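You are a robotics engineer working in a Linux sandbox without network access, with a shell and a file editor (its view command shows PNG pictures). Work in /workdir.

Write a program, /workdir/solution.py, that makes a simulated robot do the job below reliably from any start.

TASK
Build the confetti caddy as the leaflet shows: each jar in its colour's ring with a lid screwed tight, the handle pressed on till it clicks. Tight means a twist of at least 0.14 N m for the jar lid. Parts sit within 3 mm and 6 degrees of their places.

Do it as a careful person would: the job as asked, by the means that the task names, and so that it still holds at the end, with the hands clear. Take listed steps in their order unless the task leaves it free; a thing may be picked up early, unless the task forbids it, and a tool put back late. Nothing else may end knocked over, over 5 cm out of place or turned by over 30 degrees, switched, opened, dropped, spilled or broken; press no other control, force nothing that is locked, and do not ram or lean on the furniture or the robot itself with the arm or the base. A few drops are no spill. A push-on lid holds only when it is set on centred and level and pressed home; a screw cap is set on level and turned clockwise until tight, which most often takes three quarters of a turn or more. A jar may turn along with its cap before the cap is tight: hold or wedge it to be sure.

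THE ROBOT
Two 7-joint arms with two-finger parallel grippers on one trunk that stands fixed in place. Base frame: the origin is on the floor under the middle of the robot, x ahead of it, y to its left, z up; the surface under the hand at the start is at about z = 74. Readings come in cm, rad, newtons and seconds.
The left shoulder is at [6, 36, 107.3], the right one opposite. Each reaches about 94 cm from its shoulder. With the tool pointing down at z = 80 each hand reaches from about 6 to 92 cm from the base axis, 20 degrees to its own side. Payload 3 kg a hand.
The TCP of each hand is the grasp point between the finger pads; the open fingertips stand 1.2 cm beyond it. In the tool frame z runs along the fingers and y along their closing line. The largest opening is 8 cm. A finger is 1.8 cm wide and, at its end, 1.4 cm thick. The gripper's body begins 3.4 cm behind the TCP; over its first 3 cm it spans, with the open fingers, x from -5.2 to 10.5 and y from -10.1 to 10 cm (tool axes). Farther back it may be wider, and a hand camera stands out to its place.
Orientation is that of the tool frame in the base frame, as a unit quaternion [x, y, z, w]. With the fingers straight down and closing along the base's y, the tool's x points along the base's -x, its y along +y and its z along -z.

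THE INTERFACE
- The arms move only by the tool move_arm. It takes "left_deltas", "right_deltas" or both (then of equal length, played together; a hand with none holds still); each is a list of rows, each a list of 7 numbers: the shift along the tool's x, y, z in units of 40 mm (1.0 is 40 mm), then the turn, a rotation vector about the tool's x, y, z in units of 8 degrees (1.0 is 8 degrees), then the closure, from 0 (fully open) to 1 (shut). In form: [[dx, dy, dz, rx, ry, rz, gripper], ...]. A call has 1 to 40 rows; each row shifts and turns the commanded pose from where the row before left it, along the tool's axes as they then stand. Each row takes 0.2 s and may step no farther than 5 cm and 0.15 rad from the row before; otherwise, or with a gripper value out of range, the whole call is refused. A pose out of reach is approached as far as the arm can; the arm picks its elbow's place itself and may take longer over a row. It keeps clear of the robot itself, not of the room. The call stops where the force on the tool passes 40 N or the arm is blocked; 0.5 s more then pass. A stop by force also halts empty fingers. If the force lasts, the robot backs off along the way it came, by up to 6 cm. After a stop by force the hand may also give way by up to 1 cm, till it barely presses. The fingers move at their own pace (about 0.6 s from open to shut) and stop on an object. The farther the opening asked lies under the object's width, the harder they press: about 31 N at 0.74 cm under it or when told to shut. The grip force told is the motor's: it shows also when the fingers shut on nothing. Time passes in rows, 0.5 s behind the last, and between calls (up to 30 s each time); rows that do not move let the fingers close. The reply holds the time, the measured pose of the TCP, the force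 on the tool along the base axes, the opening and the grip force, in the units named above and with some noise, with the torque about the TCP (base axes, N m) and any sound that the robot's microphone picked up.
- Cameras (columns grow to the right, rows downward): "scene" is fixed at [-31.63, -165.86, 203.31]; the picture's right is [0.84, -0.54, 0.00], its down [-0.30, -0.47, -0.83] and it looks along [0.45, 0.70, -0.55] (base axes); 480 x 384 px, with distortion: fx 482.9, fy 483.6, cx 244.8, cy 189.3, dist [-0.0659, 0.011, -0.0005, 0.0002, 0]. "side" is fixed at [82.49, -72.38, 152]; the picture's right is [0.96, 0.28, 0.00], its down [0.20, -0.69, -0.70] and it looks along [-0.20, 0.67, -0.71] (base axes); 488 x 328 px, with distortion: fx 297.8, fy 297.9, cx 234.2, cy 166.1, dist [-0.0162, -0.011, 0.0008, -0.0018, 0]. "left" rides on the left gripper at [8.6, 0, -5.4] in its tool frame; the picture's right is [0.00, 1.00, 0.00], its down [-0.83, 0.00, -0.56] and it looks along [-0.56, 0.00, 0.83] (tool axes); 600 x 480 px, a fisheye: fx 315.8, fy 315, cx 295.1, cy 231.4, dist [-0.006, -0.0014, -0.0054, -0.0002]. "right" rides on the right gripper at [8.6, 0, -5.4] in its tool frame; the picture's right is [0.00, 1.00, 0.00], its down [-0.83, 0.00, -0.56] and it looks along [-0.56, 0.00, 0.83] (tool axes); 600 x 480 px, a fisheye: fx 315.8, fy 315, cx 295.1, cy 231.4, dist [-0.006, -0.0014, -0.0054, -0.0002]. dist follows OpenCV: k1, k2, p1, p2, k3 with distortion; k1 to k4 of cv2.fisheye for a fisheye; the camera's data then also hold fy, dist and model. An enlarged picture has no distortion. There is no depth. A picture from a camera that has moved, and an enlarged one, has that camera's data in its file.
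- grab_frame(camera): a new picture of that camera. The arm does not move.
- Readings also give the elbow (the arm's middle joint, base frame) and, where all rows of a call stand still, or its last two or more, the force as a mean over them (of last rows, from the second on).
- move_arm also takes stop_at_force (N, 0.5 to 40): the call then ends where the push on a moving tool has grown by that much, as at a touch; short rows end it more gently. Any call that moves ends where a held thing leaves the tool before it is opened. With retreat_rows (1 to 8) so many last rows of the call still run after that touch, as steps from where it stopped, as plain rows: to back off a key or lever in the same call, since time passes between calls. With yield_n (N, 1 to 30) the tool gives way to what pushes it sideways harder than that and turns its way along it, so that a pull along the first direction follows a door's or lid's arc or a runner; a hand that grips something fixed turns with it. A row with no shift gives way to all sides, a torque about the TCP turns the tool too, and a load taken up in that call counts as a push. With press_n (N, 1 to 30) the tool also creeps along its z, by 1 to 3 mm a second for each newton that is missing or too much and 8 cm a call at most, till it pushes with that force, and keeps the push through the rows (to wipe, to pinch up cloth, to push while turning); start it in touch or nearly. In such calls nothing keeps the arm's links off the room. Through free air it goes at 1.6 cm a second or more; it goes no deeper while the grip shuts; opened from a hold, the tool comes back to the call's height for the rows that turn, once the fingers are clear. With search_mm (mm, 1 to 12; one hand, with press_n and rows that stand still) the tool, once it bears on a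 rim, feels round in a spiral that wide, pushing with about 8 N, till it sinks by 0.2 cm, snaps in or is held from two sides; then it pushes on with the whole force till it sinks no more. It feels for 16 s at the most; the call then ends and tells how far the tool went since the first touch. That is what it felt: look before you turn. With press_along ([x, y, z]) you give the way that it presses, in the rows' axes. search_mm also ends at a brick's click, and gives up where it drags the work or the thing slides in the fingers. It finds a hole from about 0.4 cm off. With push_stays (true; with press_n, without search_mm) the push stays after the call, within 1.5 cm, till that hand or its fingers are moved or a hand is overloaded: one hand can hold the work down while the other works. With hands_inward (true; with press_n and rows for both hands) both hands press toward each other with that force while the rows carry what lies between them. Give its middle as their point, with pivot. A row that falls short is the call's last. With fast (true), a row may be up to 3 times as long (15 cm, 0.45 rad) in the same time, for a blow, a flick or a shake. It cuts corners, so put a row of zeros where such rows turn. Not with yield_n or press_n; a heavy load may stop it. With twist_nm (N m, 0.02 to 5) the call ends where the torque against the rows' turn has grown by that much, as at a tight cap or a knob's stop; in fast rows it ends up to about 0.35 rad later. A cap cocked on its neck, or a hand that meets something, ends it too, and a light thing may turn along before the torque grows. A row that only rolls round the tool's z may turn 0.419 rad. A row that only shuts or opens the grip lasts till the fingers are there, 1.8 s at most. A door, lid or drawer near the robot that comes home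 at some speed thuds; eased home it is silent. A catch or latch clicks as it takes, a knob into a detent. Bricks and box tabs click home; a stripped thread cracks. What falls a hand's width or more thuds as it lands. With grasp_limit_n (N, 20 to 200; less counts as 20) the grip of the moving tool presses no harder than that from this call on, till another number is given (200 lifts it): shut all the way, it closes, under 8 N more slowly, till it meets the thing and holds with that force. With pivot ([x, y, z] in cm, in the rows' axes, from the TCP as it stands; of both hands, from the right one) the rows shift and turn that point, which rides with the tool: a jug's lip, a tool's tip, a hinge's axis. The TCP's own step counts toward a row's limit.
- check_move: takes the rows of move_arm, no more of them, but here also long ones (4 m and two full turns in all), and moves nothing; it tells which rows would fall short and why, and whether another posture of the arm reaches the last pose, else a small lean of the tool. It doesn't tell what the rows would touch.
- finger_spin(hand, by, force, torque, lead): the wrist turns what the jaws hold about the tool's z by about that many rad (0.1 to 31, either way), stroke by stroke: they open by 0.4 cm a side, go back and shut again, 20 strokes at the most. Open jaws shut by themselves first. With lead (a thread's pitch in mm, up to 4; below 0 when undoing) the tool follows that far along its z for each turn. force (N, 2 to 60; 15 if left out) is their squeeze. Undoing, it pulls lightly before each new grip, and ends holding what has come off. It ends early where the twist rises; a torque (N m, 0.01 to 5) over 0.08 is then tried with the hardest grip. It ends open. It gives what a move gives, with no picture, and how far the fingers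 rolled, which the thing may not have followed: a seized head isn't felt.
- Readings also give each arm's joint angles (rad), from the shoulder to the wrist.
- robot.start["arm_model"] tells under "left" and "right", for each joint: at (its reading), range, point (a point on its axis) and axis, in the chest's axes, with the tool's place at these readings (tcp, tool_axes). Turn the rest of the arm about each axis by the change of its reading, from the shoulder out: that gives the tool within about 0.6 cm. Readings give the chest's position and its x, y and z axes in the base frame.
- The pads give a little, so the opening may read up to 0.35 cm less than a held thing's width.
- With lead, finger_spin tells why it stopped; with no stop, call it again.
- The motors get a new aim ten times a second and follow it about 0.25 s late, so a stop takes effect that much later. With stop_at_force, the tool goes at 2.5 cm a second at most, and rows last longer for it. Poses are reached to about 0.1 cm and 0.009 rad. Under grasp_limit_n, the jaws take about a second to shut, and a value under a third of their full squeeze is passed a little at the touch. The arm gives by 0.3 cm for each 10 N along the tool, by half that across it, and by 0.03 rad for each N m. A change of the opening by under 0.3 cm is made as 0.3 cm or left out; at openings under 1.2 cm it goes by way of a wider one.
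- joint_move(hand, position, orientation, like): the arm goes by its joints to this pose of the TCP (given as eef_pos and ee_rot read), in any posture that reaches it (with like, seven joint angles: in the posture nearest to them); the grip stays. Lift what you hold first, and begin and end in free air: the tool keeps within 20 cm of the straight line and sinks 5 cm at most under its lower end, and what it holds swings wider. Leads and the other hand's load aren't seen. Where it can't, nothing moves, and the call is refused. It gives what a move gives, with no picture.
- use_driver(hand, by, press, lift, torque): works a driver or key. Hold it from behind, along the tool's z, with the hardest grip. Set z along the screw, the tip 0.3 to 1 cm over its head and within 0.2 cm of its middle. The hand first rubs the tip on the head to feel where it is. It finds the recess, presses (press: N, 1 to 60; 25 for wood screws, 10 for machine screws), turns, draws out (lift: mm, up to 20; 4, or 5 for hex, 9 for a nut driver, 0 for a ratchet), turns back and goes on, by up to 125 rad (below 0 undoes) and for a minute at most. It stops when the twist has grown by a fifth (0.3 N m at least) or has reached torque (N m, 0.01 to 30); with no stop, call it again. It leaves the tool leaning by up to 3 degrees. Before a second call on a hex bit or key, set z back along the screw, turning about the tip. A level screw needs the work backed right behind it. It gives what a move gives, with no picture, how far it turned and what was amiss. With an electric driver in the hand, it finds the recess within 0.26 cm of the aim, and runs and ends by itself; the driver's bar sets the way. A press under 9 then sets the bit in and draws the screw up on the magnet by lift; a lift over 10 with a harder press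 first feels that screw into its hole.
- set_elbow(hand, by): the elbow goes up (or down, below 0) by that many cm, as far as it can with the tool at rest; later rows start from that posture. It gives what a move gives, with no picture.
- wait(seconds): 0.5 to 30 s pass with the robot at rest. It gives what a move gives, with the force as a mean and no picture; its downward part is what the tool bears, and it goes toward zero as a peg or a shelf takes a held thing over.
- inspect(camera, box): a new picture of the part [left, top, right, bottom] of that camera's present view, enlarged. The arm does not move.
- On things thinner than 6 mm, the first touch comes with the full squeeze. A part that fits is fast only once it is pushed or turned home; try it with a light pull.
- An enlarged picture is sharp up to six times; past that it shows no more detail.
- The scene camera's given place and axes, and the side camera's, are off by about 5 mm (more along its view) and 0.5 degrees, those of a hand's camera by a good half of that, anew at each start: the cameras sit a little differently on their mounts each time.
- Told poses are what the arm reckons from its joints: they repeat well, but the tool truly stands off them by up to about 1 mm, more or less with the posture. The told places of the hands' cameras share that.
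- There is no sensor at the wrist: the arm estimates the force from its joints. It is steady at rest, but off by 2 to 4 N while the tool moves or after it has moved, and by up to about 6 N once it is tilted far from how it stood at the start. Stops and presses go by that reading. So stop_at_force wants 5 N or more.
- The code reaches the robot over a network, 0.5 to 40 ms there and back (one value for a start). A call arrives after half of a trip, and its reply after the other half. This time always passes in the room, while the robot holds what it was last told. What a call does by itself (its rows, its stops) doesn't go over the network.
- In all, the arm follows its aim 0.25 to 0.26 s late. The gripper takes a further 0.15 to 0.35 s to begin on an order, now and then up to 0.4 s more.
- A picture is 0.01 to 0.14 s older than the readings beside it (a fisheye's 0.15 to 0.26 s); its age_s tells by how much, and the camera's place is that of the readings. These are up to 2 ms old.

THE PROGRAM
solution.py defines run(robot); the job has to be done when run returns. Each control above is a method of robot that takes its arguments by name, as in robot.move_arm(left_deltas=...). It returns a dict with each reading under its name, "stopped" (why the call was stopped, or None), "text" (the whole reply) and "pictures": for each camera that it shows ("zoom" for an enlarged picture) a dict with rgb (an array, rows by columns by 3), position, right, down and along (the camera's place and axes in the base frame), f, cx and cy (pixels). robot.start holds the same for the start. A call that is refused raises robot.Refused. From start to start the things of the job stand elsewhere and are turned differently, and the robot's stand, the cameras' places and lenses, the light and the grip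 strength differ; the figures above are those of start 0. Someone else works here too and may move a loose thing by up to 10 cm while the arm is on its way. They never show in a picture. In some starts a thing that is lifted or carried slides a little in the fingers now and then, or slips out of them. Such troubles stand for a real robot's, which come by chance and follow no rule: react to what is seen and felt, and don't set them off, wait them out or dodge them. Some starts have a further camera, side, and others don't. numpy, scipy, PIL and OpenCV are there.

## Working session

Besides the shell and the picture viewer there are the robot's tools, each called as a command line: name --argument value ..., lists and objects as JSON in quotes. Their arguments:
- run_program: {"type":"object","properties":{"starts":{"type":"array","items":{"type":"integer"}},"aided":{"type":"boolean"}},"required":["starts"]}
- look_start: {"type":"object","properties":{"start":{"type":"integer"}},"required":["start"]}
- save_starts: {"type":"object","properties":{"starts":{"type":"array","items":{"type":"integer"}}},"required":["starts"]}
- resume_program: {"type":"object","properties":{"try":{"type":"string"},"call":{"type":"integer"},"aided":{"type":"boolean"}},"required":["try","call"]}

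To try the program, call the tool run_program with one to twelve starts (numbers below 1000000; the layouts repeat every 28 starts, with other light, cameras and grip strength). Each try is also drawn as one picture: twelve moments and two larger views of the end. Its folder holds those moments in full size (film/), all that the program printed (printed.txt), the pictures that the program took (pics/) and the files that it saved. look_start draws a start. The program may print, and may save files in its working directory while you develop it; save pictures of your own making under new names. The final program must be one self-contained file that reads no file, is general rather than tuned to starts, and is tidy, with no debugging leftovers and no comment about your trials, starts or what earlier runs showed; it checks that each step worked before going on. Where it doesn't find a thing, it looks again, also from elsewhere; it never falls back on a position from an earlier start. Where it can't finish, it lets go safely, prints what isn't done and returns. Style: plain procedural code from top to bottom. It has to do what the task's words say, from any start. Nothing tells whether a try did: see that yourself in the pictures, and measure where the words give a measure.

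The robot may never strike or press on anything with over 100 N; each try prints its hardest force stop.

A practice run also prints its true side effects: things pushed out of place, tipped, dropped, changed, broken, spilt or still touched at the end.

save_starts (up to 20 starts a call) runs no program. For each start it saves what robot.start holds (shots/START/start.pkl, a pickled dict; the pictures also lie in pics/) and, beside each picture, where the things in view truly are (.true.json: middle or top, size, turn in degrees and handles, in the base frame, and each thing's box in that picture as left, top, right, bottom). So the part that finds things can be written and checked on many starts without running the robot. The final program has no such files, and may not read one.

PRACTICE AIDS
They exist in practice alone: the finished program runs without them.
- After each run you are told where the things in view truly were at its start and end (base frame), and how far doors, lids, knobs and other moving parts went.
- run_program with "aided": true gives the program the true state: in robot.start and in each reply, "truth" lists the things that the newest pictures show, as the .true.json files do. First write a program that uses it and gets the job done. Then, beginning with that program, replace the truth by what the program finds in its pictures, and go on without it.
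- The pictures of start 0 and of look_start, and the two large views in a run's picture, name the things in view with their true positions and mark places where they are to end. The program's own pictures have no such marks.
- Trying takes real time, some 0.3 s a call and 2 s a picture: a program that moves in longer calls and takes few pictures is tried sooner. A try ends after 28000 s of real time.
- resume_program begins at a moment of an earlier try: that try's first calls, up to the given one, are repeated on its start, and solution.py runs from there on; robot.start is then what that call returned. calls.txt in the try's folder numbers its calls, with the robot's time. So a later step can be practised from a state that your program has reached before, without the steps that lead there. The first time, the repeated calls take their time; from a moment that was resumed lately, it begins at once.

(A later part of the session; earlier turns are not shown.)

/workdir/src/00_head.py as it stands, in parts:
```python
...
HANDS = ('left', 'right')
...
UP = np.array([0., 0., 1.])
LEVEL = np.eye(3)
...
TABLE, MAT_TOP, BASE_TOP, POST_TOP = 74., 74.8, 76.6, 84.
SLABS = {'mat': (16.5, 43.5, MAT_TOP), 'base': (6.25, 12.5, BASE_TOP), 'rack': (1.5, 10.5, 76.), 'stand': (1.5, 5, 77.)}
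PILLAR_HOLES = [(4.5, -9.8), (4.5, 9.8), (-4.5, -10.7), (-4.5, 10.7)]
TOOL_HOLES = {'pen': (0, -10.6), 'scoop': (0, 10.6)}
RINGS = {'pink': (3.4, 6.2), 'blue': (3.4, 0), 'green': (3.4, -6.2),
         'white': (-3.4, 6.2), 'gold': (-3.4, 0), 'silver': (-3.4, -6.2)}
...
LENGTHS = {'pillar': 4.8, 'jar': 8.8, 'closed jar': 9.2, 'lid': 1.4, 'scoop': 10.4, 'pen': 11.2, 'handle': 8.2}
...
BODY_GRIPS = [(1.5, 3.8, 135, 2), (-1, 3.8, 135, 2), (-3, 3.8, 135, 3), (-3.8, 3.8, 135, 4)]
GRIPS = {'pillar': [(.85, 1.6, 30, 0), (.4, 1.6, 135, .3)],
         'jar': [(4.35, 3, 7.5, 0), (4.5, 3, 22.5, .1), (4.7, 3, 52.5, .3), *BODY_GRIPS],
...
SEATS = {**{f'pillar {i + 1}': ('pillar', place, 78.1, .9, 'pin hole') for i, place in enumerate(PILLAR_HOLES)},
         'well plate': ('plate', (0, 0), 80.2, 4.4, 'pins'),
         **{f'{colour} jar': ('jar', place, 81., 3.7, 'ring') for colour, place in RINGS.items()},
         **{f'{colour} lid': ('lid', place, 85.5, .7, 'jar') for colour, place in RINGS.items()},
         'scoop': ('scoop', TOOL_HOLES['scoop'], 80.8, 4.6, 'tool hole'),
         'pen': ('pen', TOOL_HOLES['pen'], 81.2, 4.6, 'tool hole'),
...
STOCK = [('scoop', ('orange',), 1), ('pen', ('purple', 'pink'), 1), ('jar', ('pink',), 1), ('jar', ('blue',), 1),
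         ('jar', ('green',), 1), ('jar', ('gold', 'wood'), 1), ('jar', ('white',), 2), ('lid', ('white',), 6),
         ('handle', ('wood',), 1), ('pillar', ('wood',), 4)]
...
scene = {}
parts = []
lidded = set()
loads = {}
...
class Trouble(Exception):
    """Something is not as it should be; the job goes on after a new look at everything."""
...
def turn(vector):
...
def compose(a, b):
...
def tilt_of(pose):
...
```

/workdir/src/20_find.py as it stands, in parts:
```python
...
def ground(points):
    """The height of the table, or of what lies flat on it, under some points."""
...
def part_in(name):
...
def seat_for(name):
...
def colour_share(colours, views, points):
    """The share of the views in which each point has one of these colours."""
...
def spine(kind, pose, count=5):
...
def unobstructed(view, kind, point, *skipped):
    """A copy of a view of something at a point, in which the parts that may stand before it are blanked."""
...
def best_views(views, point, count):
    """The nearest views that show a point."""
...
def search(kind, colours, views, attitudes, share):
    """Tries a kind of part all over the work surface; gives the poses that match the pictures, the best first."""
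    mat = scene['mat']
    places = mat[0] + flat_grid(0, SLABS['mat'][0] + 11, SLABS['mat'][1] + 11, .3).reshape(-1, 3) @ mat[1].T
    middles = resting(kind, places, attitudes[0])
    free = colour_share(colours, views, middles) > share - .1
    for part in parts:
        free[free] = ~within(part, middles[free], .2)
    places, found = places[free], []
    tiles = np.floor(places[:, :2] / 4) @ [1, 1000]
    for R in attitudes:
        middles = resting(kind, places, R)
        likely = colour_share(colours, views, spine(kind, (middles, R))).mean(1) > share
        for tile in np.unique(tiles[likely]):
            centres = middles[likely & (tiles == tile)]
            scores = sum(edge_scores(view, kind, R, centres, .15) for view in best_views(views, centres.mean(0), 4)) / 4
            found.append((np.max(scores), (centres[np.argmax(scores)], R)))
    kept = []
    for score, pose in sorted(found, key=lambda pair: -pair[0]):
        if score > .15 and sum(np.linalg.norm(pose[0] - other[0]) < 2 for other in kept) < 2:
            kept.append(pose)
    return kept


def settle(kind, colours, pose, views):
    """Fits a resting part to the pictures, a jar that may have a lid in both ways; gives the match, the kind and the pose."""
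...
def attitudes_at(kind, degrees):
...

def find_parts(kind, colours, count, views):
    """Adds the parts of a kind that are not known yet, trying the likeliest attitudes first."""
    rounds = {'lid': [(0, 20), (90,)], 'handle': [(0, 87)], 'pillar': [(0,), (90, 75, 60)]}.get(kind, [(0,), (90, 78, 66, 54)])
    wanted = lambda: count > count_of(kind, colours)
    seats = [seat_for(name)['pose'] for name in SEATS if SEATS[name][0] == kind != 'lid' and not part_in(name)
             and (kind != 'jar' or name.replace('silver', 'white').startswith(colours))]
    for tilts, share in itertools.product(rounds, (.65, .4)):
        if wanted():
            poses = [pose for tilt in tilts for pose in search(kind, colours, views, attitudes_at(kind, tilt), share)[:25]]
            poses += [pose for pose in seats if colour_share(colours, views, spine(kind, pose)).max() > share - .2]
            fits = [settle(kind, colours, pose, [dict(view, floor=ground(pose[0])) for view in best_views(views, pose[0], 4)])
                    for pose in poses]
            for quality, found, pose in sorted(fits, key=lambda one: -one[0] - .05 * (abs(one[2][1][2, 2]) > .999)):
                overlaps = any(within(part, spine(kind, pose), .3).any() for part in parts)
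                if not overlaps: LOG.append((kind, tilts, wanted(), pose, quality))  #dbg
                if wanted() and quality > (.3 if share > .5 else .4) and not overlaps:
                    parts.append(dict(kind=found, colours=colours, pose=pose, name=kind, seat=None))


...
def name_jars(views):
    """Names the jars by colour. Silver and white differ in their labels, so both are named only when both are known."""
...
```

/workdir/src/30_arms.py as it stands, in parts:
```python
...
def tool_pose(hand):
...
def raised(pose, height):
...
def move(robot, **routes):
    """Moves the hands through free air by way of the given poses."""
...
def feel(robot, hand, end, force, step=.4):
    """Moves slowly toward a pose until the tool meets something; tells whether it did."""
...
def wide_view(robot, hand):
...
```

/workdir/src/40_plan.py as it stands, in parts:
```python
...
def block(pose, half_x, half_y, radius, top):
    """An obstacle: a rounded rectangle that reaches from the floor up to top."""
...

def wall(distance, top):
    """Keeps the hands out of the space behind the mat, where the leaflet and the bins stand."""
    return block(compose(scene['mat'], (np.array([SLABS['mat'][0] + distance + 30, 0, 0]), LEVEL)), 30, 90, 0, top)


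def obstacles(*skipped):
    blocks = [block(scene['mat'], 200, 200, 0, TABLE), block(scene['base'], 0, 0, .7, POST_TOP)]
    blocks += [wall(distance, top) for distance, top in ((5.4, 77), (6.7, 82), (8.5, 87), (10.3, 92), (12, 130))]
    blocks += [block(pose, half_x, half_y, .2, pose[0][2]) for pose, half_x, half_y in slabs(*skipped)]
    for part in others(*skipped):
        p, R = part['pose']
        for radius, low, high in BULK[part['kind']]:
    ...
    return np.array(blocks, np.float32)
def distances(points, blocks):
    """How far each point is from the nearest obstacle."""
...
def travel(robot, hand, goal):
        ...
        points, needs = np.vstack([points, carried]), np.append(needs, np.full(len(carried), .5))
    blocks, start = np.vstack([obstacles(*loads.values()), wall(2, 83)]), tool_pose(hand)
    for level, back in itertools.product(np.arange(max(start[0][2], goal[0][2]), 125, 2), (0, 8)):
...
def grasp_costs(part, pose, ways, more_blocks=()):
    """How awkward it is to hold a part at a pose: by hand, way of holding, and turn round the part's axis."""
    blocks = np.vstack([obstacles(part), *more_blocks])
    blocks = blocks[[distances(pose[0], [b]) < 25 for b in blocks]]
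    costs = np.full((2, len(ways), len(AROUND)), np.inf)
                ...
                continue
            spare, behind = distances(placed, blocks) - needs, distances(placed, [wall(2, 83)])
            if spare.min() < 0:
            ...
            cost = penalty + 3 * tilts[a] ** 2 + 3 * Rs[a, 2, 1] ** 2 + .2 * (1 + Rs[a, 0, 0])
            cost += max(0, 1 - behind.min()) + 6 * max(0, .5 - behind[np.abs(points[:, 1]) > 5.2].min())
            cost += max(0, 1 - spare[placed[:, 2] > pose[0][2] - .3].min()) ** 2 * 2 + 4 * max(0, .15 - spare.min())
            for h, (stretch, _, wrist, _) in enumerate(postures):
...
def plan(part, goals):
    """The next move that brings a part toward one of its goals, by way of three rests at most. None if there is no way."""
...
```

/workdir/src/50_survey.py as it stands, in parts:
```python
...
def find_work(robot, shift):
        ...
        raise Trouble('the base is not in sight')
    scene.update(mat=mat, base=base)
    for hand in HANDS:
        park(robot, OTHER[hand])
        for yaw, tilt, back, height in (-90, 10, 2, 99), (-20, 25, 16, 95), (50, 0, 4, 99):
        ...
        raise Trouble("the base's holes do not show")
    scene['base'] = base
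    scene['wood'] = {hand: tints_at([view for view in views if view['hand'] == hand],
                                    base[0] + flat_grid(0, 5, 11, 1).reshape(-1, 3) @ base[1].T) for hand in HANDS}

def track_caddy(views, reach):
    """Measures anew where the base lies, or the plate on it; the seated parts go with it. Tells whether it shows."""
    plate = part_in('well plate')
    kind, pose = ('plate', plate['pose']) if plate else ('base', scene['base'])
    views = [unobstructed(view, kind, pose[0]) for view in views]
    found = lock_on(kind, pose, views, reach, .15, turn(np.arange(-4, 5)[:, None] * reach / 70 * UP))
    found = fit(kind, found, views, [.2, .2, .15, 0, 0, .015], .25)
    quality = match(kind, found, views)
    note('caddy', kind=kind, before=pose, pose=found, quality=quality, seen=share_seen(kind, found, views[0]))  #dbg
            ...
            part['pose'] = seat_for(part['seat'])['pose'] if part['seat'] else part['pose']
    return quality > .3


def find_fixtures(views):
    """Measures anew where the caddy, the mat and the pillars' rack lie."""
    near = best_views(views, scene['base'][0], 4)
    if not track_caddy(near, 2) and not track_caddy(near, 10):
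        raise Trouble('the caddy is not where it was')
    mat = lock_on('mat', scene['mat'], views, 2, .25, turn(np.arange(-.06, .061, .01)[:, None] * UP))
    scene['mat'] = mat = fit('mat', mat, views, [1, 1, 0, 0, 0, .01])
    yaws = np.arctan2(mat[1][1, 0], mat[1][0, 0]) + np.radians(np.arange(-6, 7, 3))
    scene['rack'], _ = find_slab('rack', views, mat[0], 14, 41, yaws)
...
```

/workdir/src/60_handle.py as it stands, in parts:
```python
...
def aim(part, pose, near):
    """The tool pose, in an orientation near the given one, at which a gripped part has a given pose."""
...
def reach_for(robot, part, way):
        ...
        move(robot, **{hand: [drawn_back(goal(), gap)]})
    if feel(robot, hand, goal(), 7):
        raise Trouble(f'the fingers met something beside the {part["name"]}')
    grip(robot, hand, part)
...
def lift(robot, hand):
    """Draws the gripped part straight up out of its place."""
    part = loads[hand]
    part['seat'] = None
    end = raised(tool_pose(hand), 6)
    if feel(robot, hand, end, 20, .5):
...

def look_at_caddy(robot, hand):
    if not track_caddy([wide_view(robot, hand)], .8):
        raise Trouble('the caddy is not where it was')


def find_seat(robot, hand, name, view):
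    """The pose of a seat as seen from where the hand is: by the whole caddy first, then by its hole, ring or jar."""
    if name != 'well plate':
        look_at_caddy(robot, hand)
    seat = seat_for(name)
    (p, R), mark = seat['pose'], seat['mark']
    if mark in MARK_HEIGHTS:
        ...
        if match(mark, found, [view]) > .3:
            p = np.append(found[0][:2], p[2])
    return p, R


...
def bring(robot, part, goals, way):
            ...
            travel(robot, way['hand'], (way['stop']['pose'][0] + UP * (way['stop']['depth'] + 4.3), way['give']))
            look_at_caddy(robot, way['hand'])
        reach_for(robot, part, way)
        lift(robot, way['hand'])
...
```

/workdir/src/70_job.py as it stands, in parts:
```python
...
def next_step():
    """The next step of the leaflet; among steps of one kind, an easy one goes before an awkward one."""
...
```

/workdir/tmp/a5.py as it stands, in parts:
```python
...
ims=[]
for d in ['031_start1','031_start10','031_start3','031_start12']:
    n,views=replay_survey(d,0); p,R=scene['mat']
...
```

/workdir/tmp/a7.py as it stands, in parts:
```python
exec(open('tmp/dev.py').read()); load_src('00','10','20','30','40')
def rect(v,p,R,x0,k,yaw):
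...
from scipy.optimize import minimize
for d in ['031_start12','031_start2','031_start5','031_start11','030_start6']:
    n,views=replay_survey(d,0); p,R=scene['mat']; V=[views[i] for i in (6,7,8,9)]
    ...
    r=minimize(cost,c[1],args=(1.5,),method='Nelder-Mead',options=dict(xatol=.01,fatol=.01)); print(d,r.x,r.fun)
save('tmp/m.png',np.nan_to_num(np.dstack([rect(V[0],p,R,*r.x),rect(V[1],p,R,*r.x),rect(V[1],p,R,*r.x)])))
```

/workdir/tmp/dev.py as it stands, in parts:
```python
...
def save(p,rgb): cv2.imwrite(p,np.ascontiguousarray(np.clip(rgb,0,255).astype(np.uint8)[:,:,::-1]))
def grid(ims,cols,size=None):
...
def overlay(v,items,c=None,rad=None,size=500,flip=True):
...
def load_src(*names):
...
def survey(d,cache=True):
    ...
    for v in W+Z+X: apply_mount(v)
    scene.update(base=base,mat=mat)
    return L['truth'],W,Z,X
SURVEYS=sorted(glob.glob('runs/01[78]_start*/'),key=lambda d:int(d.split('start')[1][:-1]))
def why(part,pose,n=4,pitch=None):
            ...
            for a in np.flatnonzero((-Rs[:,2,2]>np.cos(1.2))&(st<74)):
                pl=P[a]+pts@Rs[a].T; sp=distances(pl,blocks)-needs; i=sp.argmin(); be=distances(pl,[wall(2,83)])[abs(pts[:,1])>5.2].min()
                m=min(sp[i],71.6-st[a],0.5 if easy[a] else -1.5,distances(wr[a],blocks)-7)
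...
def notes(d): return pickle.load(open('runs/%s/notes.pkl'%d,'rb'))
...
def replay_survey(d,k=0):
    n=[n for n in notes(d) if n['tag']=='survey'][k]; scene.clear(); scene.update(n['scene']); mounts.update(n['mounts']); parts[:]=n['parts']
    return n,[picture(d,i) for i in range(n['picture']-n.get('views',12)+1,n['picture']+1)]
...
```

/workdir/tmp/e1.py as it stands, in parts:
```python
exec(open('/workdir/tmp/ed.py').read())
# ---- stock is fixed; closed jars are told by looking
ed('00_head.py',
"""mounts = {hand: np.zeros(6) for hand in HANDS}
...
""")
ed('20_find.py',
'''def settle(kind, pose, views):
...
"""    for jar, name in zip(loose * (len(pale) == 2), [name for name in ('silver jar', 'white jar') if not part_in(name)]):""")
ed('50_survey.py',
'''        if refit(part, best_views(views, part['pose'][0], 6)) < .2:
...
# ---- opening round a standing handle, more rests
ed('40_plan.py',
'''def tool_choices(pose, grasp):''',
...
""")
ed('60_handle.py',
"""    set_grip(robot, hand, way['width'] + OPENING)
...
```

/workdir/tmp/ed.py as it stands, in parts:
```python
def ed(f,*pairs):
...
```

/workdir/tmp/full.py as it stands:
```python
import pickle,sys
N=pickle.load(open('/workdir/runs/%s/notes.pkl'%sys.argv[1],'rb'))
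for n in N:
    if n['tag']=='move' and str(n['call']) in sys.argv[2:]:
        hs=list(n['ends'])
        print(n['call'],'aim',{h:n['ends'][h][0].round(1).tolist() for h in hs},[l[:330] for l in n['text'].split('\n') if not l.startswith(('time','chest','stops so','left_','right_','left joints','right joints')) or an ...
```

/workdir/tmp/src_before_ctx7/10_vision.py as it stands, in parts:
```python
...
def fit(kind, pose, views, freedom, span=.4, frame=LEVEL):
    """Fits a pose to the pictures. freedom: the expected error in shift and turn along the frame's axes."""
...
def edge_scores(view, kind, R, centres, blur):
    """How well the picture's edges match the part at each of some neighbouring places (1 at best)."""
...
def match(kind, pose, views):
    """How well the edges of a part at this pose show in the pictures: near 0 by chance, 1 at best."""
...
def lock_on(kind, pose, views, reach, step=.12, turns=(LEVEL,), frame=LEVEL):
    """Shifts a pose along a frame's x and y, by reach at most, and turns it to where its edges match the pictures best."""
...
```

```bash
cd /workdir && python tmp/notes.py 031_start9 408 490 | cut -c1-200 | head -24; python tmp/full.py 031_start9 421 422 423 424 425 426 427 428 429 | cut -c1-330;  python tmp/notes.py 031_start10 240 255 | cut -c1-200;  python tmp/notes.py 031_start10 695 707 | cut -c1-200; python tmp/notes.py 031_start2 700 710 | cut -c1-200; python tmp/notes.py 031_start11 145 156 | cut -c1-200
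```

```text
411 793s hold lid d[ 0.01 -0.11  0.  ] 0.2° q0.66 seen0.75 pic143 [0.59 0.66 0.67 0.66]
414 802s hold lid d[0. 0. 0.] 0.0° q0.64 seen0.81 pic144 [0.64 0.68 0.7  0.76]
415 802s caddy plate d[-0.12  0.22 -0.07] 0.0° q0.91 seen0.42 pic145 err[-0.05 -0.03 -0.94]
415 802s mark jar d[ 0.02 -0.03 -0.  ] 0.0° q0.68 seen0.91 pic145 err[ 0.02  0.02 -0.14]
417 806s move {'right': [0.01, 0.0, 1.13]} {'stop_at_force': 7} stopped in row 9 (right hand): the force on the tool changed by as much as was asked; the 
417 806s touch green lid left 0.53
419 810s move {'right': [0.04, 0.03, 0.69]} {'stop_at_force': 7} stopped in row 5 (right hand): the force on the tool changed by as much as was asked; the 
419 810s search green lid left 0.09
420 814s stroke stroke=2.62 drop=0.12
425 824s stroke stroke=1.78 drop=0.07
426 826s move {'right': [-0.02, -0.01, -3.59]} {'stop_at_force': 20} stopped in row 8 (right hand): the held thing left the tool; the commanded pose is now the
426 826s trouble text=the green jar did not come along
452 850s caddy plate d[ 0.13 -0.1   0.04] 0.0° q0.88 seen0.37 pic157 err[ 0.08 -0.03 -0.9 ]
452 850s refit closed jar d[0.06 0.11 0.04] 0.0° q0.44 seen0.83 pic157 err[ 0.08 -0.04 -0.06]
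452 850s refit closed jar d[-0.14  0.09  0.06] 0.0° q0.43 seen0.69 pic157 err[ 0.04  0.03 -0.05]
452 850s refit jar d[0.09 0.08 0.02] 0.0° q0.66 seen0.43 pic157 err[ 0.07 -0.03 -0.09]
452 850s refit jar d[0.07 0.07 0.02] 0.0° q0.69 seen0.17 pic157 err[ 0.11 -0.13 -0.08]
452 850s refit jar d[0.03 0.08 0.02] 0.0° q0.67 seen1.00 pic157 err[ 0.15 -0.03 -0.08]
470 876s caddy plate d[-0. -0.  0.] 0.0° q0.86 seen0.40 pic169 err[ 0.08 -0.03 -0.9 ]
470 876s refit closed jar d[0.07 0.13 0.02] 0.0° q0.43 seen0.56 pic169 err[ 0.09 -0.02 -0.08]
470 876s refit closed jar d[-0.13  0.08  0.02] 0.0° q0.48 seen0.71 pic169 err[ 0.05  0.03 -0.08]
470 876s refit jar d[0.09 0.1  0.01] 0.0° q0.66 seen0.86 pic169 err[ 0.06 -0.01 -0.09]
470 876s refit jar d[0.05 0.09 0.03] 0.0° q0.70 seen1.00 pic169 err[ 0.09 -0.12 -0.07]
470 876s refit jar d[ 0.04  0.1  -0.  ] 0.0° q0.67 seen1.00 pic169 err[ 0.16 -0.01 -0.1 ]
421 aim {'right': [77.4, -5.8, 86.2]} ['right_eef_pos: [77.39, -5.86, 86.26]', 'right_ee_rot: [-0.498, 0.864, -0.036, -0.06]', 'right_ft_force: [-0.1, 0.1, -1.6]', 'right_gripper_width: 4.58', 'right_joint angles: [0.401, 1.14, 0.04, 0.778, -0.124, 1.339, -0.59]']
422 aim {'right': [77.4, -5.8, 86.6]} ['right_eef_pos: [77.25, -5.72, 86.09]', 'right_ee_rot: [0.986, -0.153, 0.064, 0.011]', 'right_ft_force: [-0.3, -0.7, -0.9]', 'right_gripper_width: 4.58', 'right_joint angles: [0.206, 0.944, 0.314, 1.225, -0.422, 0.935, -2.211]']
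423 aim {'right': [77.4, -5.8, 86.2]} ['right_eef_pos: [77.35, -5.84, 86.24]', 'right_ee_rot: [0.985, -0.158, 0.067, 0.008]', 'right_ft_force: [1.5, -1.8, -0.5]', 'right_gripper_width: 4.58', 'right_joint angles: [0.202, 0.937, 0.312, 1.236, -0.422, 0.925, -2.199]']
424 aim {'right': [77.4, -5.8, 86.2]} ['right_eef_pos: [77.34, -5.84, 86.23]', 'right_ee_rot: [0.985, -0.158, 0.067, 0.008]', 'right_ft_force: [1.5, -1.9, -0.4]', 'right_gripper_width: 3.26', 'right_joint angles: [0.202, 0.937, 0.312, 1.236, -0.422, 0.925, -2.199]']
425 aim {'right': [77.3, -5.6, 86.2]} ['right_eef_pos: [77.32, -5.62, 86.16]', 'right_ee_rot: [-0.497, 0.865, -0.039, -0.054]', 'right_ft_force: [0.1, 0.4, 6.8]', 'right_gripper_width: 3.26', 'right_joint angles: [0.403, 1.121, 0.042, 0.819, -0.131, 1.307, -0.579]']
426 aim {'right': [77.3, -5.6, 92.2]} ['right_eef_pos: [77.3, -5.63, 88.57]', 'right_ee_rot: [-0.497, 0.865, -0.039, -0.055]', 'right_ft_force: [-0.4, -1.9, -2.4]', 'right_gripper_width: 0.0', 'right_joint angles: [0.403, 1.089, 0.044, 0.812, -0.129, 1.347, -0.583]', 'stopped in row 8 (right hand): the held thing left the tool; 
427 aim {'left': [60.0, 54.0, 99.1]} ['left_eef_pos: [60.01, 54.02, 99.13]', 'left_ee_rot: [-0.002, 1.0, 0.0, -0.001]', 'left_ft_force: [0.8, 0.5, 1.1]', 'left_gripper_width: 7.23', 'left_joint angles: [-0.25, 0.154, -0.075, 2.089, 0.014, 0.901, -0.328]']
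428 aim {'left': [60.0, 54.0, 104.1]} ['left_eef_pos: [60.0, 54.04, 104.12]', 'left_ee_rot: [-0.002, 1.0, 0.0, -0.001]', 'left_ft_force: [0.0, 0.2, 2.3]', 'left_gripper_width: 7.23', 'left_joint angles: [-0.248, 0.094, -0.077, 2.032, 0.007, 1.019, -0.325]']
429 aim {'right': [77.3, -5.6, 88.6]} ['right_eef_pos: [77.3, -5.63, 88.56]', 'right_ee_rot: [-0.497, 0.865, -0.039, -0.056]', 'right_ft_force: [-0.1, 0.3, -2.0]', 'right_gripper_width: 1.22', 'right_joint angles: [0.403, 1.091, 0.044, 0.808, -0.129, 1.349, -0.583]']
241 444s hold jar d[0. 0. 0.] 0.0° q0.54 seen0.88 pic96 err[-0.07 -0.13  0.28] [0.54 0.55 0.59 0.65]
242 444s caddy plate d[ 0.02 -0.03  0.03] 0.0° q0.61 seen0.25 pic97 err[-0.07 -0.06 -0.76]
242 444s mark ring d[0.01 0.03 0.  ] 0.0° q0.98 seen0.60 pic97
244 452s move {'right': [0.04, 0.03, 0.87]} {'stop_at_force': 7} stopped in row 27 (right hand): the force on the tool changed by as much as was asked; the
244 452s touch silver jar left 0.27
247 454s refit jar d[-0.14 -0.06 -0.02] 0.0° q0.68 seen1.00 pic98 err[-0.15 -0.13  0.29]
247 454s seated silver jar d[-0.05  0.02  0.25] 0.0° err[-0.09 -0.15  0.04]
247 454s done name=silver jar
247 454s way blue jar right cost 30.7 10/-3>0/180 to None arc 1 h-3.0
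250 473s neighbour lid q0.65
251 473s refit jar d[-0.21  0.05 -0.13] 2.9° q0.73 seen1.00 pic100 err[-0.14  0.06  0.06]
252 475s move {'right': [0.39, 0.06, 2.23]} {} stopped in row 3 (right hand): the force on the tool passed its limit at 56 N (the reading
252 475s trouble text=the right arm did not get to its aim: stopped in row 3 (right hand): the force on the tool passed its limit at 56 N (the reading
695 1456s neighbour pen q0.67
696 1456s refit scoop d[0.04 0.   0.02] 0.0° q0.81 seen1.00 pic239 err[-0.04 -0.    0.03]
698 1458s refit scoop d[-0.02  0.01  0.01] 0.0° q0.86 seen1.00 pic240 err[-0.06  0.01  0.04]
703 1466s hold scoop d[0.   0.02 0.03] 0.1° q0.87 seen0.73 pic241 err[-0.01 -0.02  0.1 ] [0.86 0.87 0.89 0.66]
705 1471s hold scoop d[0. 0. 0.] 0.0° q0.90 seen0.73 pic242 err[-0.02  0.07  0.06] [0.9  0.89 0.86 0.7 ]
706 1471s caddy plate d[0.06 0.08 0.04] 0.0° q0.27 seen0.14 pic243 err[-0.02  0.05 -0.7 ]
706 1471s trouble text=the caddy is not where it was
701 1378s refit scoop d[-0.   -0.02  0.04] 0.0° q0.88 seen1.00 pic219 err[ 0.04 -0.16  0.07]
706 1386s hold scoop d[ 0.02 -0.03  0.02] 0.4° q0.90 seen0.82 pic220 err[ 0.05 -0.12  0.05] [0.85 0.9  0.9  0.9 ]
708 1392s hold scoop d[0. 0. 0.] 0.0° q0.91 seen0.81 pic221 err[-0.05 -0.01  0.12] [0.91 0.93 0.93 0.82]
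709 1392s caddy plate d[ 0.13  0.01 -0.  ] 0.0° q0.30 seen0.14 pic222 err[-0.03  0.04 -0.69]
709 1392s trouble text=the caddy is not where it was
147 240s caddy base d[-0.64 -0.05 -0.17] 0.0° q0.64 seen0.69 pic63
151 244s refit plate d[ 0.02  0.08 -0.05] 0.2° q0.94 seen1.00 pic65 err[-0.06  0.1  -1.08]
153 245s refit plate d[-0.    0.02  0.01] 0.0° q0.92 seen0.88 pic66 err[-0.06  0.13 -1.07]
155 249s move {'left': [-0.04, 0.09, 0.04]} {'stop_at_force': 7} stopped in row 8 (left hand): the force on the tool changed by as much as was asked; the c
155 249s trouble text=the fingers met something beside the plate
```

```bash
cd /workdir && cat > tmp/a8.py <<'E'
exec(open('tmp/dev.py').read()); load_src('00','10','20','30','40','50','60','70')
n,views=replay_survey('031_start9',1); s=seat_for('green jar')['pose']
print(s[0],[t for t in n['truth'] if 'green' in t[0] or 'lid' in t[0] or 'plate' in t[0]])
print([(m['call'],m['kind'],m['quality'],m['pose'][0]) for m in notes('031_start9') if m['tag']=='refit' and 426<m['call']<453])
vs=best_views(views,s[0],6); lidded.add(('green',))
print(colour_share(('green',),views[:12],spine('jar',s)))
for V in (vs[:4],[unobstructed(v,'jar',s[0]) for v in vs]):
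    q,k,pose=settle('jar',('green',),s,[dict(v,floor=ground(s[0])) for v in V]); print(q,k,pose[0])
    for k in ('jar','closed jar'):
        p2=fit(k,s,[dict(v,floor=ground(s[0])) for v in V],[.5,.5,.3,.15,.15,0]); print(k,match(k,p2,[dict(v,floor=ground(s[0])) for v in V]),p2[0],np.degrees(tilt_of(p2)))
save('tmp/m.png',grid([overlay(v,[('closed jar',s)],s[0],8,450) for v in vs[:6:2]],3))
E
python tmp/a8.py
```

```text
[77.433 -5.856 80.876] [('well plate', [74.0, 0.4, 81.0], -90.0, 0), ('green confetti jar', [77.5, -6.1, 81.3], -10.0, 15), ('jar lid', [53.0, -30.3, 75.2], 53.0, 20), ('jar lid', [77.5, 6.7, 85.2], 76.0, 0), ('jar lid', [58.8, -38.9, 75.5], 118.0, 0)]
[(452, 'closed jar', np.float64(0.44321054655651976), array([77.579,  6.663, 80.939])), (452, 'closed jar', np.float64(0.43447409419075533), array([77.343,  0.435, 80.953])), (452, 'jar', np.float64(0.6567873683682341), array([70.771,  0.471, 80.914])), (452, 'jar', np.float64(0.6946706421095519), array([70.713, -5.733, 80.919])), (452, 'jar', np.float64(0.6713775604963302), array([70.754,  6.669, 80.918]))]
[0.4   0.6   0.9   0.875 1.   ]
0.04088260605931282 closed jar [77.294 -5.899 80.899]
jar 0.0006145182996988297 [77.275 -5.875 80.898] 2.2038820357760307
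closed jar 0.04038700833916664 [77.34  -5.845 81.016] 2.027066352248522
0.06402660534066762 closed jar [77.316 -5.902 80.894]
jar 0.03529972738505029 [77.334 -5.827 80.822] 0.9483173706954942
closed jar 0.0684193673843331 [77.369 -5.813 80.979] 2.3552885603149605
```

View /workdir/tmp/m.png

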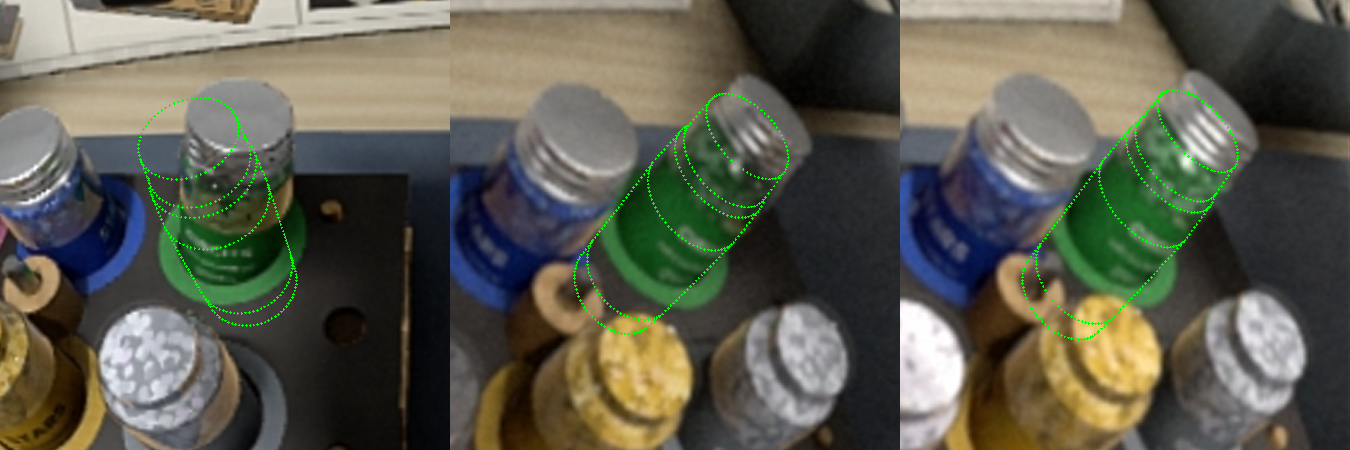

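```bash
cd /workdir && cat > tmp/e2.py <<'E'
exec(open('/workdir/tmp/ed.py').read())
ed('00_head.py',
"""PILLAR_HOLES =""",
"""# What stands behind the mat, from the mat's middle: (front, right end, left end, top). Two bins, and the leaflet in steps.
BACKDROP = [(18.3, -90, -24.6, 82.3), (19.8, 25, 90, 82.3), *[(21.5 + 1.1 * i, -90, 90, 76 + 2 * i) for i in range(10)],
            (32.5, -90, 90, 130)]
PILLAR_HOLES =""",
"""GRIPS = {'pillar': [(.85, 1.6, 30, 0), (.4, 1.6, 135, .3)],""",
"""GRIPS = {'pillar': [(.85, 1.6, 30, 0), (.4, 1.6, 135, .3), (1.4, 1.6, 135, 3)],""")
ed('40_plan.py',
'''def wall(distance, top):
    """Keeps the hands out of the space behind the mat, where the leaflet and the bins stand."""
    return block(compose(scene['mat'], (np.array([SLABS['mat'][0] + distance + 30, 0, 0]), LEVEL)), 30, 90, 0, top)
''',
'''def backdrop():
    """The bins and the leaflet, which stand behind the place where the mat was first seen."""
    return [block(compose(scene['first mat'], (np.array([front + 30, (right + left) / 2, 0]), LEVEL)), 30, (left - right) / 2, 0, top)
            for front, right, left, top in BACKDROP]
''',
"""    blocks += [wall(distance, top) for distance, top in ((5.4, 77), (6.7, 82), (8.5, 87), (10.3, 92), (12, 130))]
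""","",
"block(scene['base'], 0, 0, .7, POST_TOP)]","block(scene['base'], 0, 0, .7, POST_TOP), *backdrop()]",
"blocks, start = np.vstack([obstacles(*loads.values()), wall(2, 83)]), tool_pose(hand)","blocks, start = obstacles(*loads.values()), tool_pose(hand)",
"distances(placed, blocks) - needs, distances(placed, [wall(2, 83)])","distances(placed, blocks) - needs, distances(placed, back)",
"""            cost += max(0, 1 - behind.min()) + 6 * max(0, .5 - behind[np.abs(points[:, 1]) > 5.2].min())
""","""            cost += max(0, 2 - behind.min()) ** 2
""",
"""    blocks = np.vstack([obstacles(part), *more_blocks])
""","""    blocks, back = np.vstack([obstacles(part), *more_blocks]), backdrop()
""")
ed('50_survey.py',
'''def track_caddy(views, reach):
    """Measures anew where the base lies, or the plate on it; the seated parts go with it. Tells whether it shows."""
''','''def track_caddy(views, reach):
    """Measures anew where the base lies, or the plate on it; the seated parts go with it. Tells how well it matches."""
''',
"""    found = lock_on(kind, pose, views, reach, .15, turn(np.arange(-4, 5)[:, None] * reach / 70 * UP))
    found = fit(kind, found, views, [.2, .2, .15, 0, 0, .015], .25)
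""",
"""    found = pose
    for wide, step, turns in [(reach, .3, np.arange(-12, 13) * .025)] * (reach > 2) + [(min(reach, 2), .15, np.arange(-5, 6) * .012)]:
        found = lock_on(kind, found, views, wide, step, turn(turns[:, None] * UP))
    found = fit(kind, found, views, [.2, .2, .15, 0, 0, .015], .25)
""",
"""    return quality > .3
""","""    return quality
""",
"""    if not track_caddy(near, 2) and not track_caddy(near, 10):
        raise Trouble('the caddy is not where it was')
    mat = lock_on('mat', scene['mat'], views, 2, .25, turn(np.arange(-.06, .061, .01)[:, None] * UP))
    scene['mat'] = mat = fit('mat', mat, views, [1, 1, 0, 0, 0, .01])
""",
"""    if track_caddy(near, 2) < .55 and track_caddy(near, 11) < .3:
        raise Trouble('the caddy is not where it was')
    mat = lock_on('mat', scene['mat'], views, 11, .4, turn(np.arange(-.24, .25, .015)[:, None] * UP))
    scene['mat'] = mat = fit('mat', mat, views, [1, 1, 0, 0, 0, .02], .6)
    scene.setdefault('first mat', mat)
""",
"""    scene.update(mat=mat, base=base)
    for hand in HANDS:
""","""    scene.update({'mat': mat, 'first mat': mat, 'base': base})
    for hand in HANDS:
""",
"""    scene['base'] = base
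    scene['wood']""","""    mat = lock_on('mat', mat, views, 2, .25, turn(np.arange(-.06, .061, .01)[:, None] * UP))
    scene['base'], scene['first mat'] = base, fit('mat', mat, views, [1, 1, 0, 0, 0, .01])
    scene['wood']""",
"""    scene.setdefault('first mat', mat)
""","")
ed('60_handle.py',
'''def look_at_caddy(robot, hand):
    if not track_caddy([wide_view(robot, hand)], .8):
        raise Trouble('the caddy is not where it was')


''','',
"""    if name != 'well plate':
        look_at_caddy(robot, hand)
    seat = seat_for(name)
""","""    shows = name == 'well plate' or track_caddy([wide_view(robot, hand)], .8) > .3
    seat = seat_for(name)
""",
"""            p = np.append(found[0][:2], p[2])
    return p, R
""","""            p, shows = np.append(found[0][:2], p[2]), True
    if not shows:
        raise Trouble('the caddy is not where it was')
    return p, R
""",
"""            look_at_caddy(robot, way['hand'])
""","""            if track_caddy([wide_view(robot, way['hand'])], .8) < .3:
                raise Trouble('the base is not where it was')
""",
"""    if feel(robot, hand, goal(), 7):
""","""    if feel(robot, hand, goal(), 7) and np.linalg.norm(tool_pose(hand)[0] - goal()[0]) > .25:
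""",
'''    """Draws the gripped part straight up out of its place."""
    part = loads[hand]
    part['seat'] = None
''','''    """Draws the gripped part straight up out of its place; a jar that leans in a ring is set upright first."""
    part = loads[hand]
    part['seat'] = None
    for ring in [seat_for(f'{colour} jar') for colour in RINGS if 'jar' in part['kind'] and tilt_of(part['pose']) > .1]:
        if np.linalg.norm(part['pose'][0] - ring['pose'][0]) < 1.2:
            move(robot, **{hand: [aim(part, raised(ring['pose'], .4), tool_pose(hand)[1])]})
            part['origin'] = ring
''')
ed('20_find.py',
'''def find_parts(kind, colours, count, views):''',
'''def in_seat(name, views):
    """The likeliest pose of a part in a seat; a jar may lean in its ring."""
    kind, (p, _) = SEATS[name][0], seat_for(name)['pose']
    poses = [(p + 1.1 * (R[:, 2] - UP) + .023 * tilt * UP, R)
             for tilt in ((0, 10, 15) if kind == 'jar' else (0,)) for R in attitudes_at(kind, tilt)]
    views = [dict(view, floor=ground(p)) for view in best_views(views, p, 4)]
    return max(poses, key=lambda pose: sum(edge_scores(view, kind, pose[1], pose[0][None], .15)[0] for view in views))


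def find_parts(kind, colours, count, views):''',
"""    seats = [seat_for(name)['pose'] for name in SEATS if SEATS[name][0] == kind != 'lid' and not part_in(name)
             and (kind != 'jar' or name.replace('silver', 'white').startswith(colours))]
""",
"""    seats = [in_seat(name, views) for name in SEATS if SEATS[name][0] == kind != 'lid' and not part_in(name)
             and (kind != 'jar' or part_in('well plate') and name.replace('silver', 'white').startswith(colours))]
""",
"""    free = colour_share(colours, views, middles) > share - .1
""","""    before_leaflet = ((places - scene['first mat'][0]) @ scene['first mat'][1])[:, 0] < 20 + LENGTHS[kind] / 2
    free = before_leaflet & (colour_share(colours, views, middles) > share - .1)
""")
E
python tmp/e2.py && ./mk.sh && python - <<'E'
s=open('/workdir/tmp/dev.py').read()
s=s.replace("scene.update(n['scene']); mounts","scene.update(n['scene']); scene.setdefault('first mat',[m for m in notes(d) if m['tag']=='survey'][0]['scene']['mat']); mounts")
s=s.replace("    scene.update(base=base,mat=mat)\n","    scene.update(base=base,mat=mat); scene['first mat']=mat\n")
s=s.replace("be=distances(pl,[wall(2,83)])[abs(pts[:,1])>5.2].min()","be=distances(pl,backdrop()).min()")
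open('/workdir/tmp/dev.py','w').write(s)
E
cat > tmp/a9.py <<'E'
exec(open('tmp/dev.py').read()); load_src('00','10','20','30','40','50','60','70')
desc=lambda R:'%d/%d'%(np.degrees(np.arccos(min(1,-R[2,2]))),np.degrees(np.arctan2(-R[1,0],-R[0,0])))
def show(w): print('   ',w and (w['hand'],round(w['cost'],1),desc(w['take']),desc(w['give']),w['stop'].get('name'),'h%.1f'%(-(w['grasp'][0]-.25*UP)@w['grasp'][1][:,2])))
n,views=replay_survey('031_start9',1); lidded.update({('green',),('pink',),('blue',)}); parts[:]=[p for p in parts if p['seat']]
for kind,colours,count in STOCK: find_parts(kind,colours,count,views[:12])
name_jars(views); print([(p['name'],p['kind'],p['pose'][0].round(1).tolist(),round(np.degrees(tilt_of(p['pose'])))) for p in parts if not p['seat']]); show(next_step()[2])
n0,_=replay_survey('031_start3',0); n,views=replay_survey('031_start3',1); scene.update(base=n0['scene']['base'],mat=n0['scene']['mat']); parts.clear(); t=time.time(); find_fixtures(views); print(time.time()-t,[(k,scene[k][0],np.degrees(np.arctan2(scene[k][1][1,0],scene[k][1][0,0]))) for k in ('mat','base')])
for d,k,name in [('031_start1',1,'blue jar'),('031_start10',1,'blue jar'),('031_start12',1,'pillar'),('031_start3',2,'pillar'),('031_start5',1,'pillar')]:
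    n,views=replay_survey(d,k); part=[p for p in parts if p['name']==name and not p['seat']][0]
    print(d,part['pose'][0]-scene['mat'][0],part['pose'][1][:,2]); t=time.time()
    w=plan(part,[seat_for('blue jar' if 'jar' in name else 'pillar 4')]); show(w); print(time.time()-t)
    if not w or w['cost']>12: why(part,part['pose'],4)
E
python tmp/a9.py
```

```text
1592 solution.py
[('scoop', 'scoop', [58.6, 32.6, 80.0], 0), ('pen', 'pen', [58.6, 38.5, 80.4], 0), ('green jar', 'closed jar', [77.7, -6.3, 81.3], 15), ('lid', 'lid', [66.2, -36.9, 75.4], 0), ('lid', 'lid', [58.9, -39.0, 75.4], 0), ('lid', 'lid', [53.1, -30.4, 75.1], 17), ('handle', 'handle', [57.3, 0.6, 76.1], 87)]
    ('right', np.float64(0.3), '9/-40', '7/44', 'green jar', 'h4.6')
6.380676746368408 [('mat', array([63.067, 11.397, 74.8  ]), np.float64(-3.410619127695015)), ('base', array([66.614, 10.819, 76.384]), np.float64(-3.4936007389446724))]
031_start1 [ 22.261 -17.733   2.525] [ 0.924 -0.019  0.383]
    None
0.25566768646240234
   -0.13 right h-3.0 tilt 40 yaw -176 L66.1 easy1 spare -0.13 pt [-0.9 -3.9  1.2] behind 0.3 arm 7.2 obst [-3.4  0.4] 74.0
   -0.25 right h-3.0 tilt 33 yaw -178 L66.5 easy1 spare -0.25 pt [ 1.6  8.8 -3.4] behind 0.2 arm 6.4 obst [ 44.9 -56.9] 82.3
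   -0.36 right h-3.8 tilt 26 yaw -1 L67.0 easy1 spare -0.36 pt [0.9 3.9 1.2] behind 0.5 arm 5.9 obst [-3.4  0.4] 74.0
   -0.38 right h-3.0 tilt 47 yaw -173 L66.1 easy1 spare -0.38 pt [ -3.8  -2.2 -10.5] behind 0.3 arm 7.6 obst [0. 0.] 80.18999
031_start10 [ 21.01  -22.56    1.485] [ 0.992 -0.024  0.123]
    None
0.254528284072876
   -0.40 right h-3.8 tilt 20 yaw 0 L58.2 easy1 spare -0.40 pt [0.9 3.9 1.2] behind 0.2 arm 11.0 obst [-3.6  0.6] 74.0
   -0.47 right h-3.8 tilt 26 yaw -177 L57.3 easy1 spare -0.47 pt [-0.9 -3.9  1.2] behind 0.1 arm 11.2 obst [-3.6  0.6] 74.0
   -0.47 right h-3.8 tilt 26 yaw 2 L57.3 easy1 spare -0.47 pt [0.9 3.9 1.2] behind 0.1 arm 11.2 obst [-3.6  0.6] 74.0
   -0.51 right h-3.8 tilt 16 yaw -1 L59.9 easy1 spare -0.51 pt [-2.  -4.4 -4.8] behind -0.0 arm 10.5 obst [ 44.8 -56.7] 82.3
031_start12 [19.344 -2.408  0.007] [0.99  0.142 0.003]
    ('right', np.float64(21.2), '15/8', '14/0', None, 'h0.4')
6.240242004394531
   -0.25 right h0.4 tilt 30 yaw -171 L69.0 easy1 spare -0.25 pt [10.7  1.5 -4.5] behind 0.1 arm 2.6 obst [53.5  0.5] 86.0
   -0.35 right h0.4 tilt 15 yaw 8 L71.9 easy1 spare 0.04 pt [10.7 -1.5 -4.5] behind 0.3 arm 4.2 obst [-0.  0.] 76.63042
   -0.58 right h0.4 tilt 33 yaw -163 L70.1 easy1 spare -0.58 pt [-0.9 -2.8  1.2] behind 0.2 arm 1.8 obst [-3.5  0.5] 74.0
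   -0.58 right h0.4 tilt 21 yaw 4 L71.3 easy1 spare -0.58 pt [ 0.9 -2.8  1.2] behind 0.3 arm 4.9 obst [-3.5  0.5] 74.0
031_start3 [-6.763 29.476  0.642] [ 0.958  0.286 -0.026]
    None
0.3405308723449707
   -0.76 left h1.4 tilt 46 yaw 16 L61.7 easy1 spare -0.76 pt [-0.9 -2.8  0.5] behind 7.8 arm 9.0 obst [-6.5 30.6] 76.0
   -0.77 left h1.4 tilt 31 yaw 16 L55.9 easy1 spare -0.77 pt [-0.9 -2.8  0.5] behind 11.9 arm 7.4 obst [-6.5 30.6] 76.0
   -0.78 left h1.4 tilt 48 yaw 1 L61.4 easy1 spare -0.78 pt [-0.9  2.8  1.2] behind 8.5 arm 8.1 obst [-3.5  0.7] 74.8
   -0.79 left h0.4 tilt 34 yaw 25 L56.1 easy1 spare -0.79 pt [0.9 2.1 1.2] behind 11.5 arm 7.8 obst [-12.8  35.6] 77.0
031_start5 [ 1.448 21.56   0.814] [0.471 0.882 0.01 ]
    None
0.39066624641418457
   -0.92 left h0.4 tilt 27 yaw -111 L59.3 easy1 spare -0.92 pt [-0.9  2.1  1.2] behind 12.7 arm 4.0 obst [ 5.5 29.4] 76.58205
   -0.99 left h0.4 tilt 33 yaw -109 L59.8 easy1 spare -0.99 pt [-0.9  2.1  1.2] behind 13.2 arm 5.3 obst [ 5.5 29.4] 76.58205
   -1.07 left h0.4 tilt 40 yaw -106 L60.1 easy1 spare -1.07 pt [-0.9  2.1  1.2] behind 13.6 arm 6.8 obst [ 5.5 29.4] 76.58205
   -1.07 left h1.4 tilt 47 yaw -103 L60.7 easy1 spare -1.07 pt [-0.9  2.1  1.2] behind 13.2 arm 7.6 obst [ 5.5 29.4] 76.58205
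```

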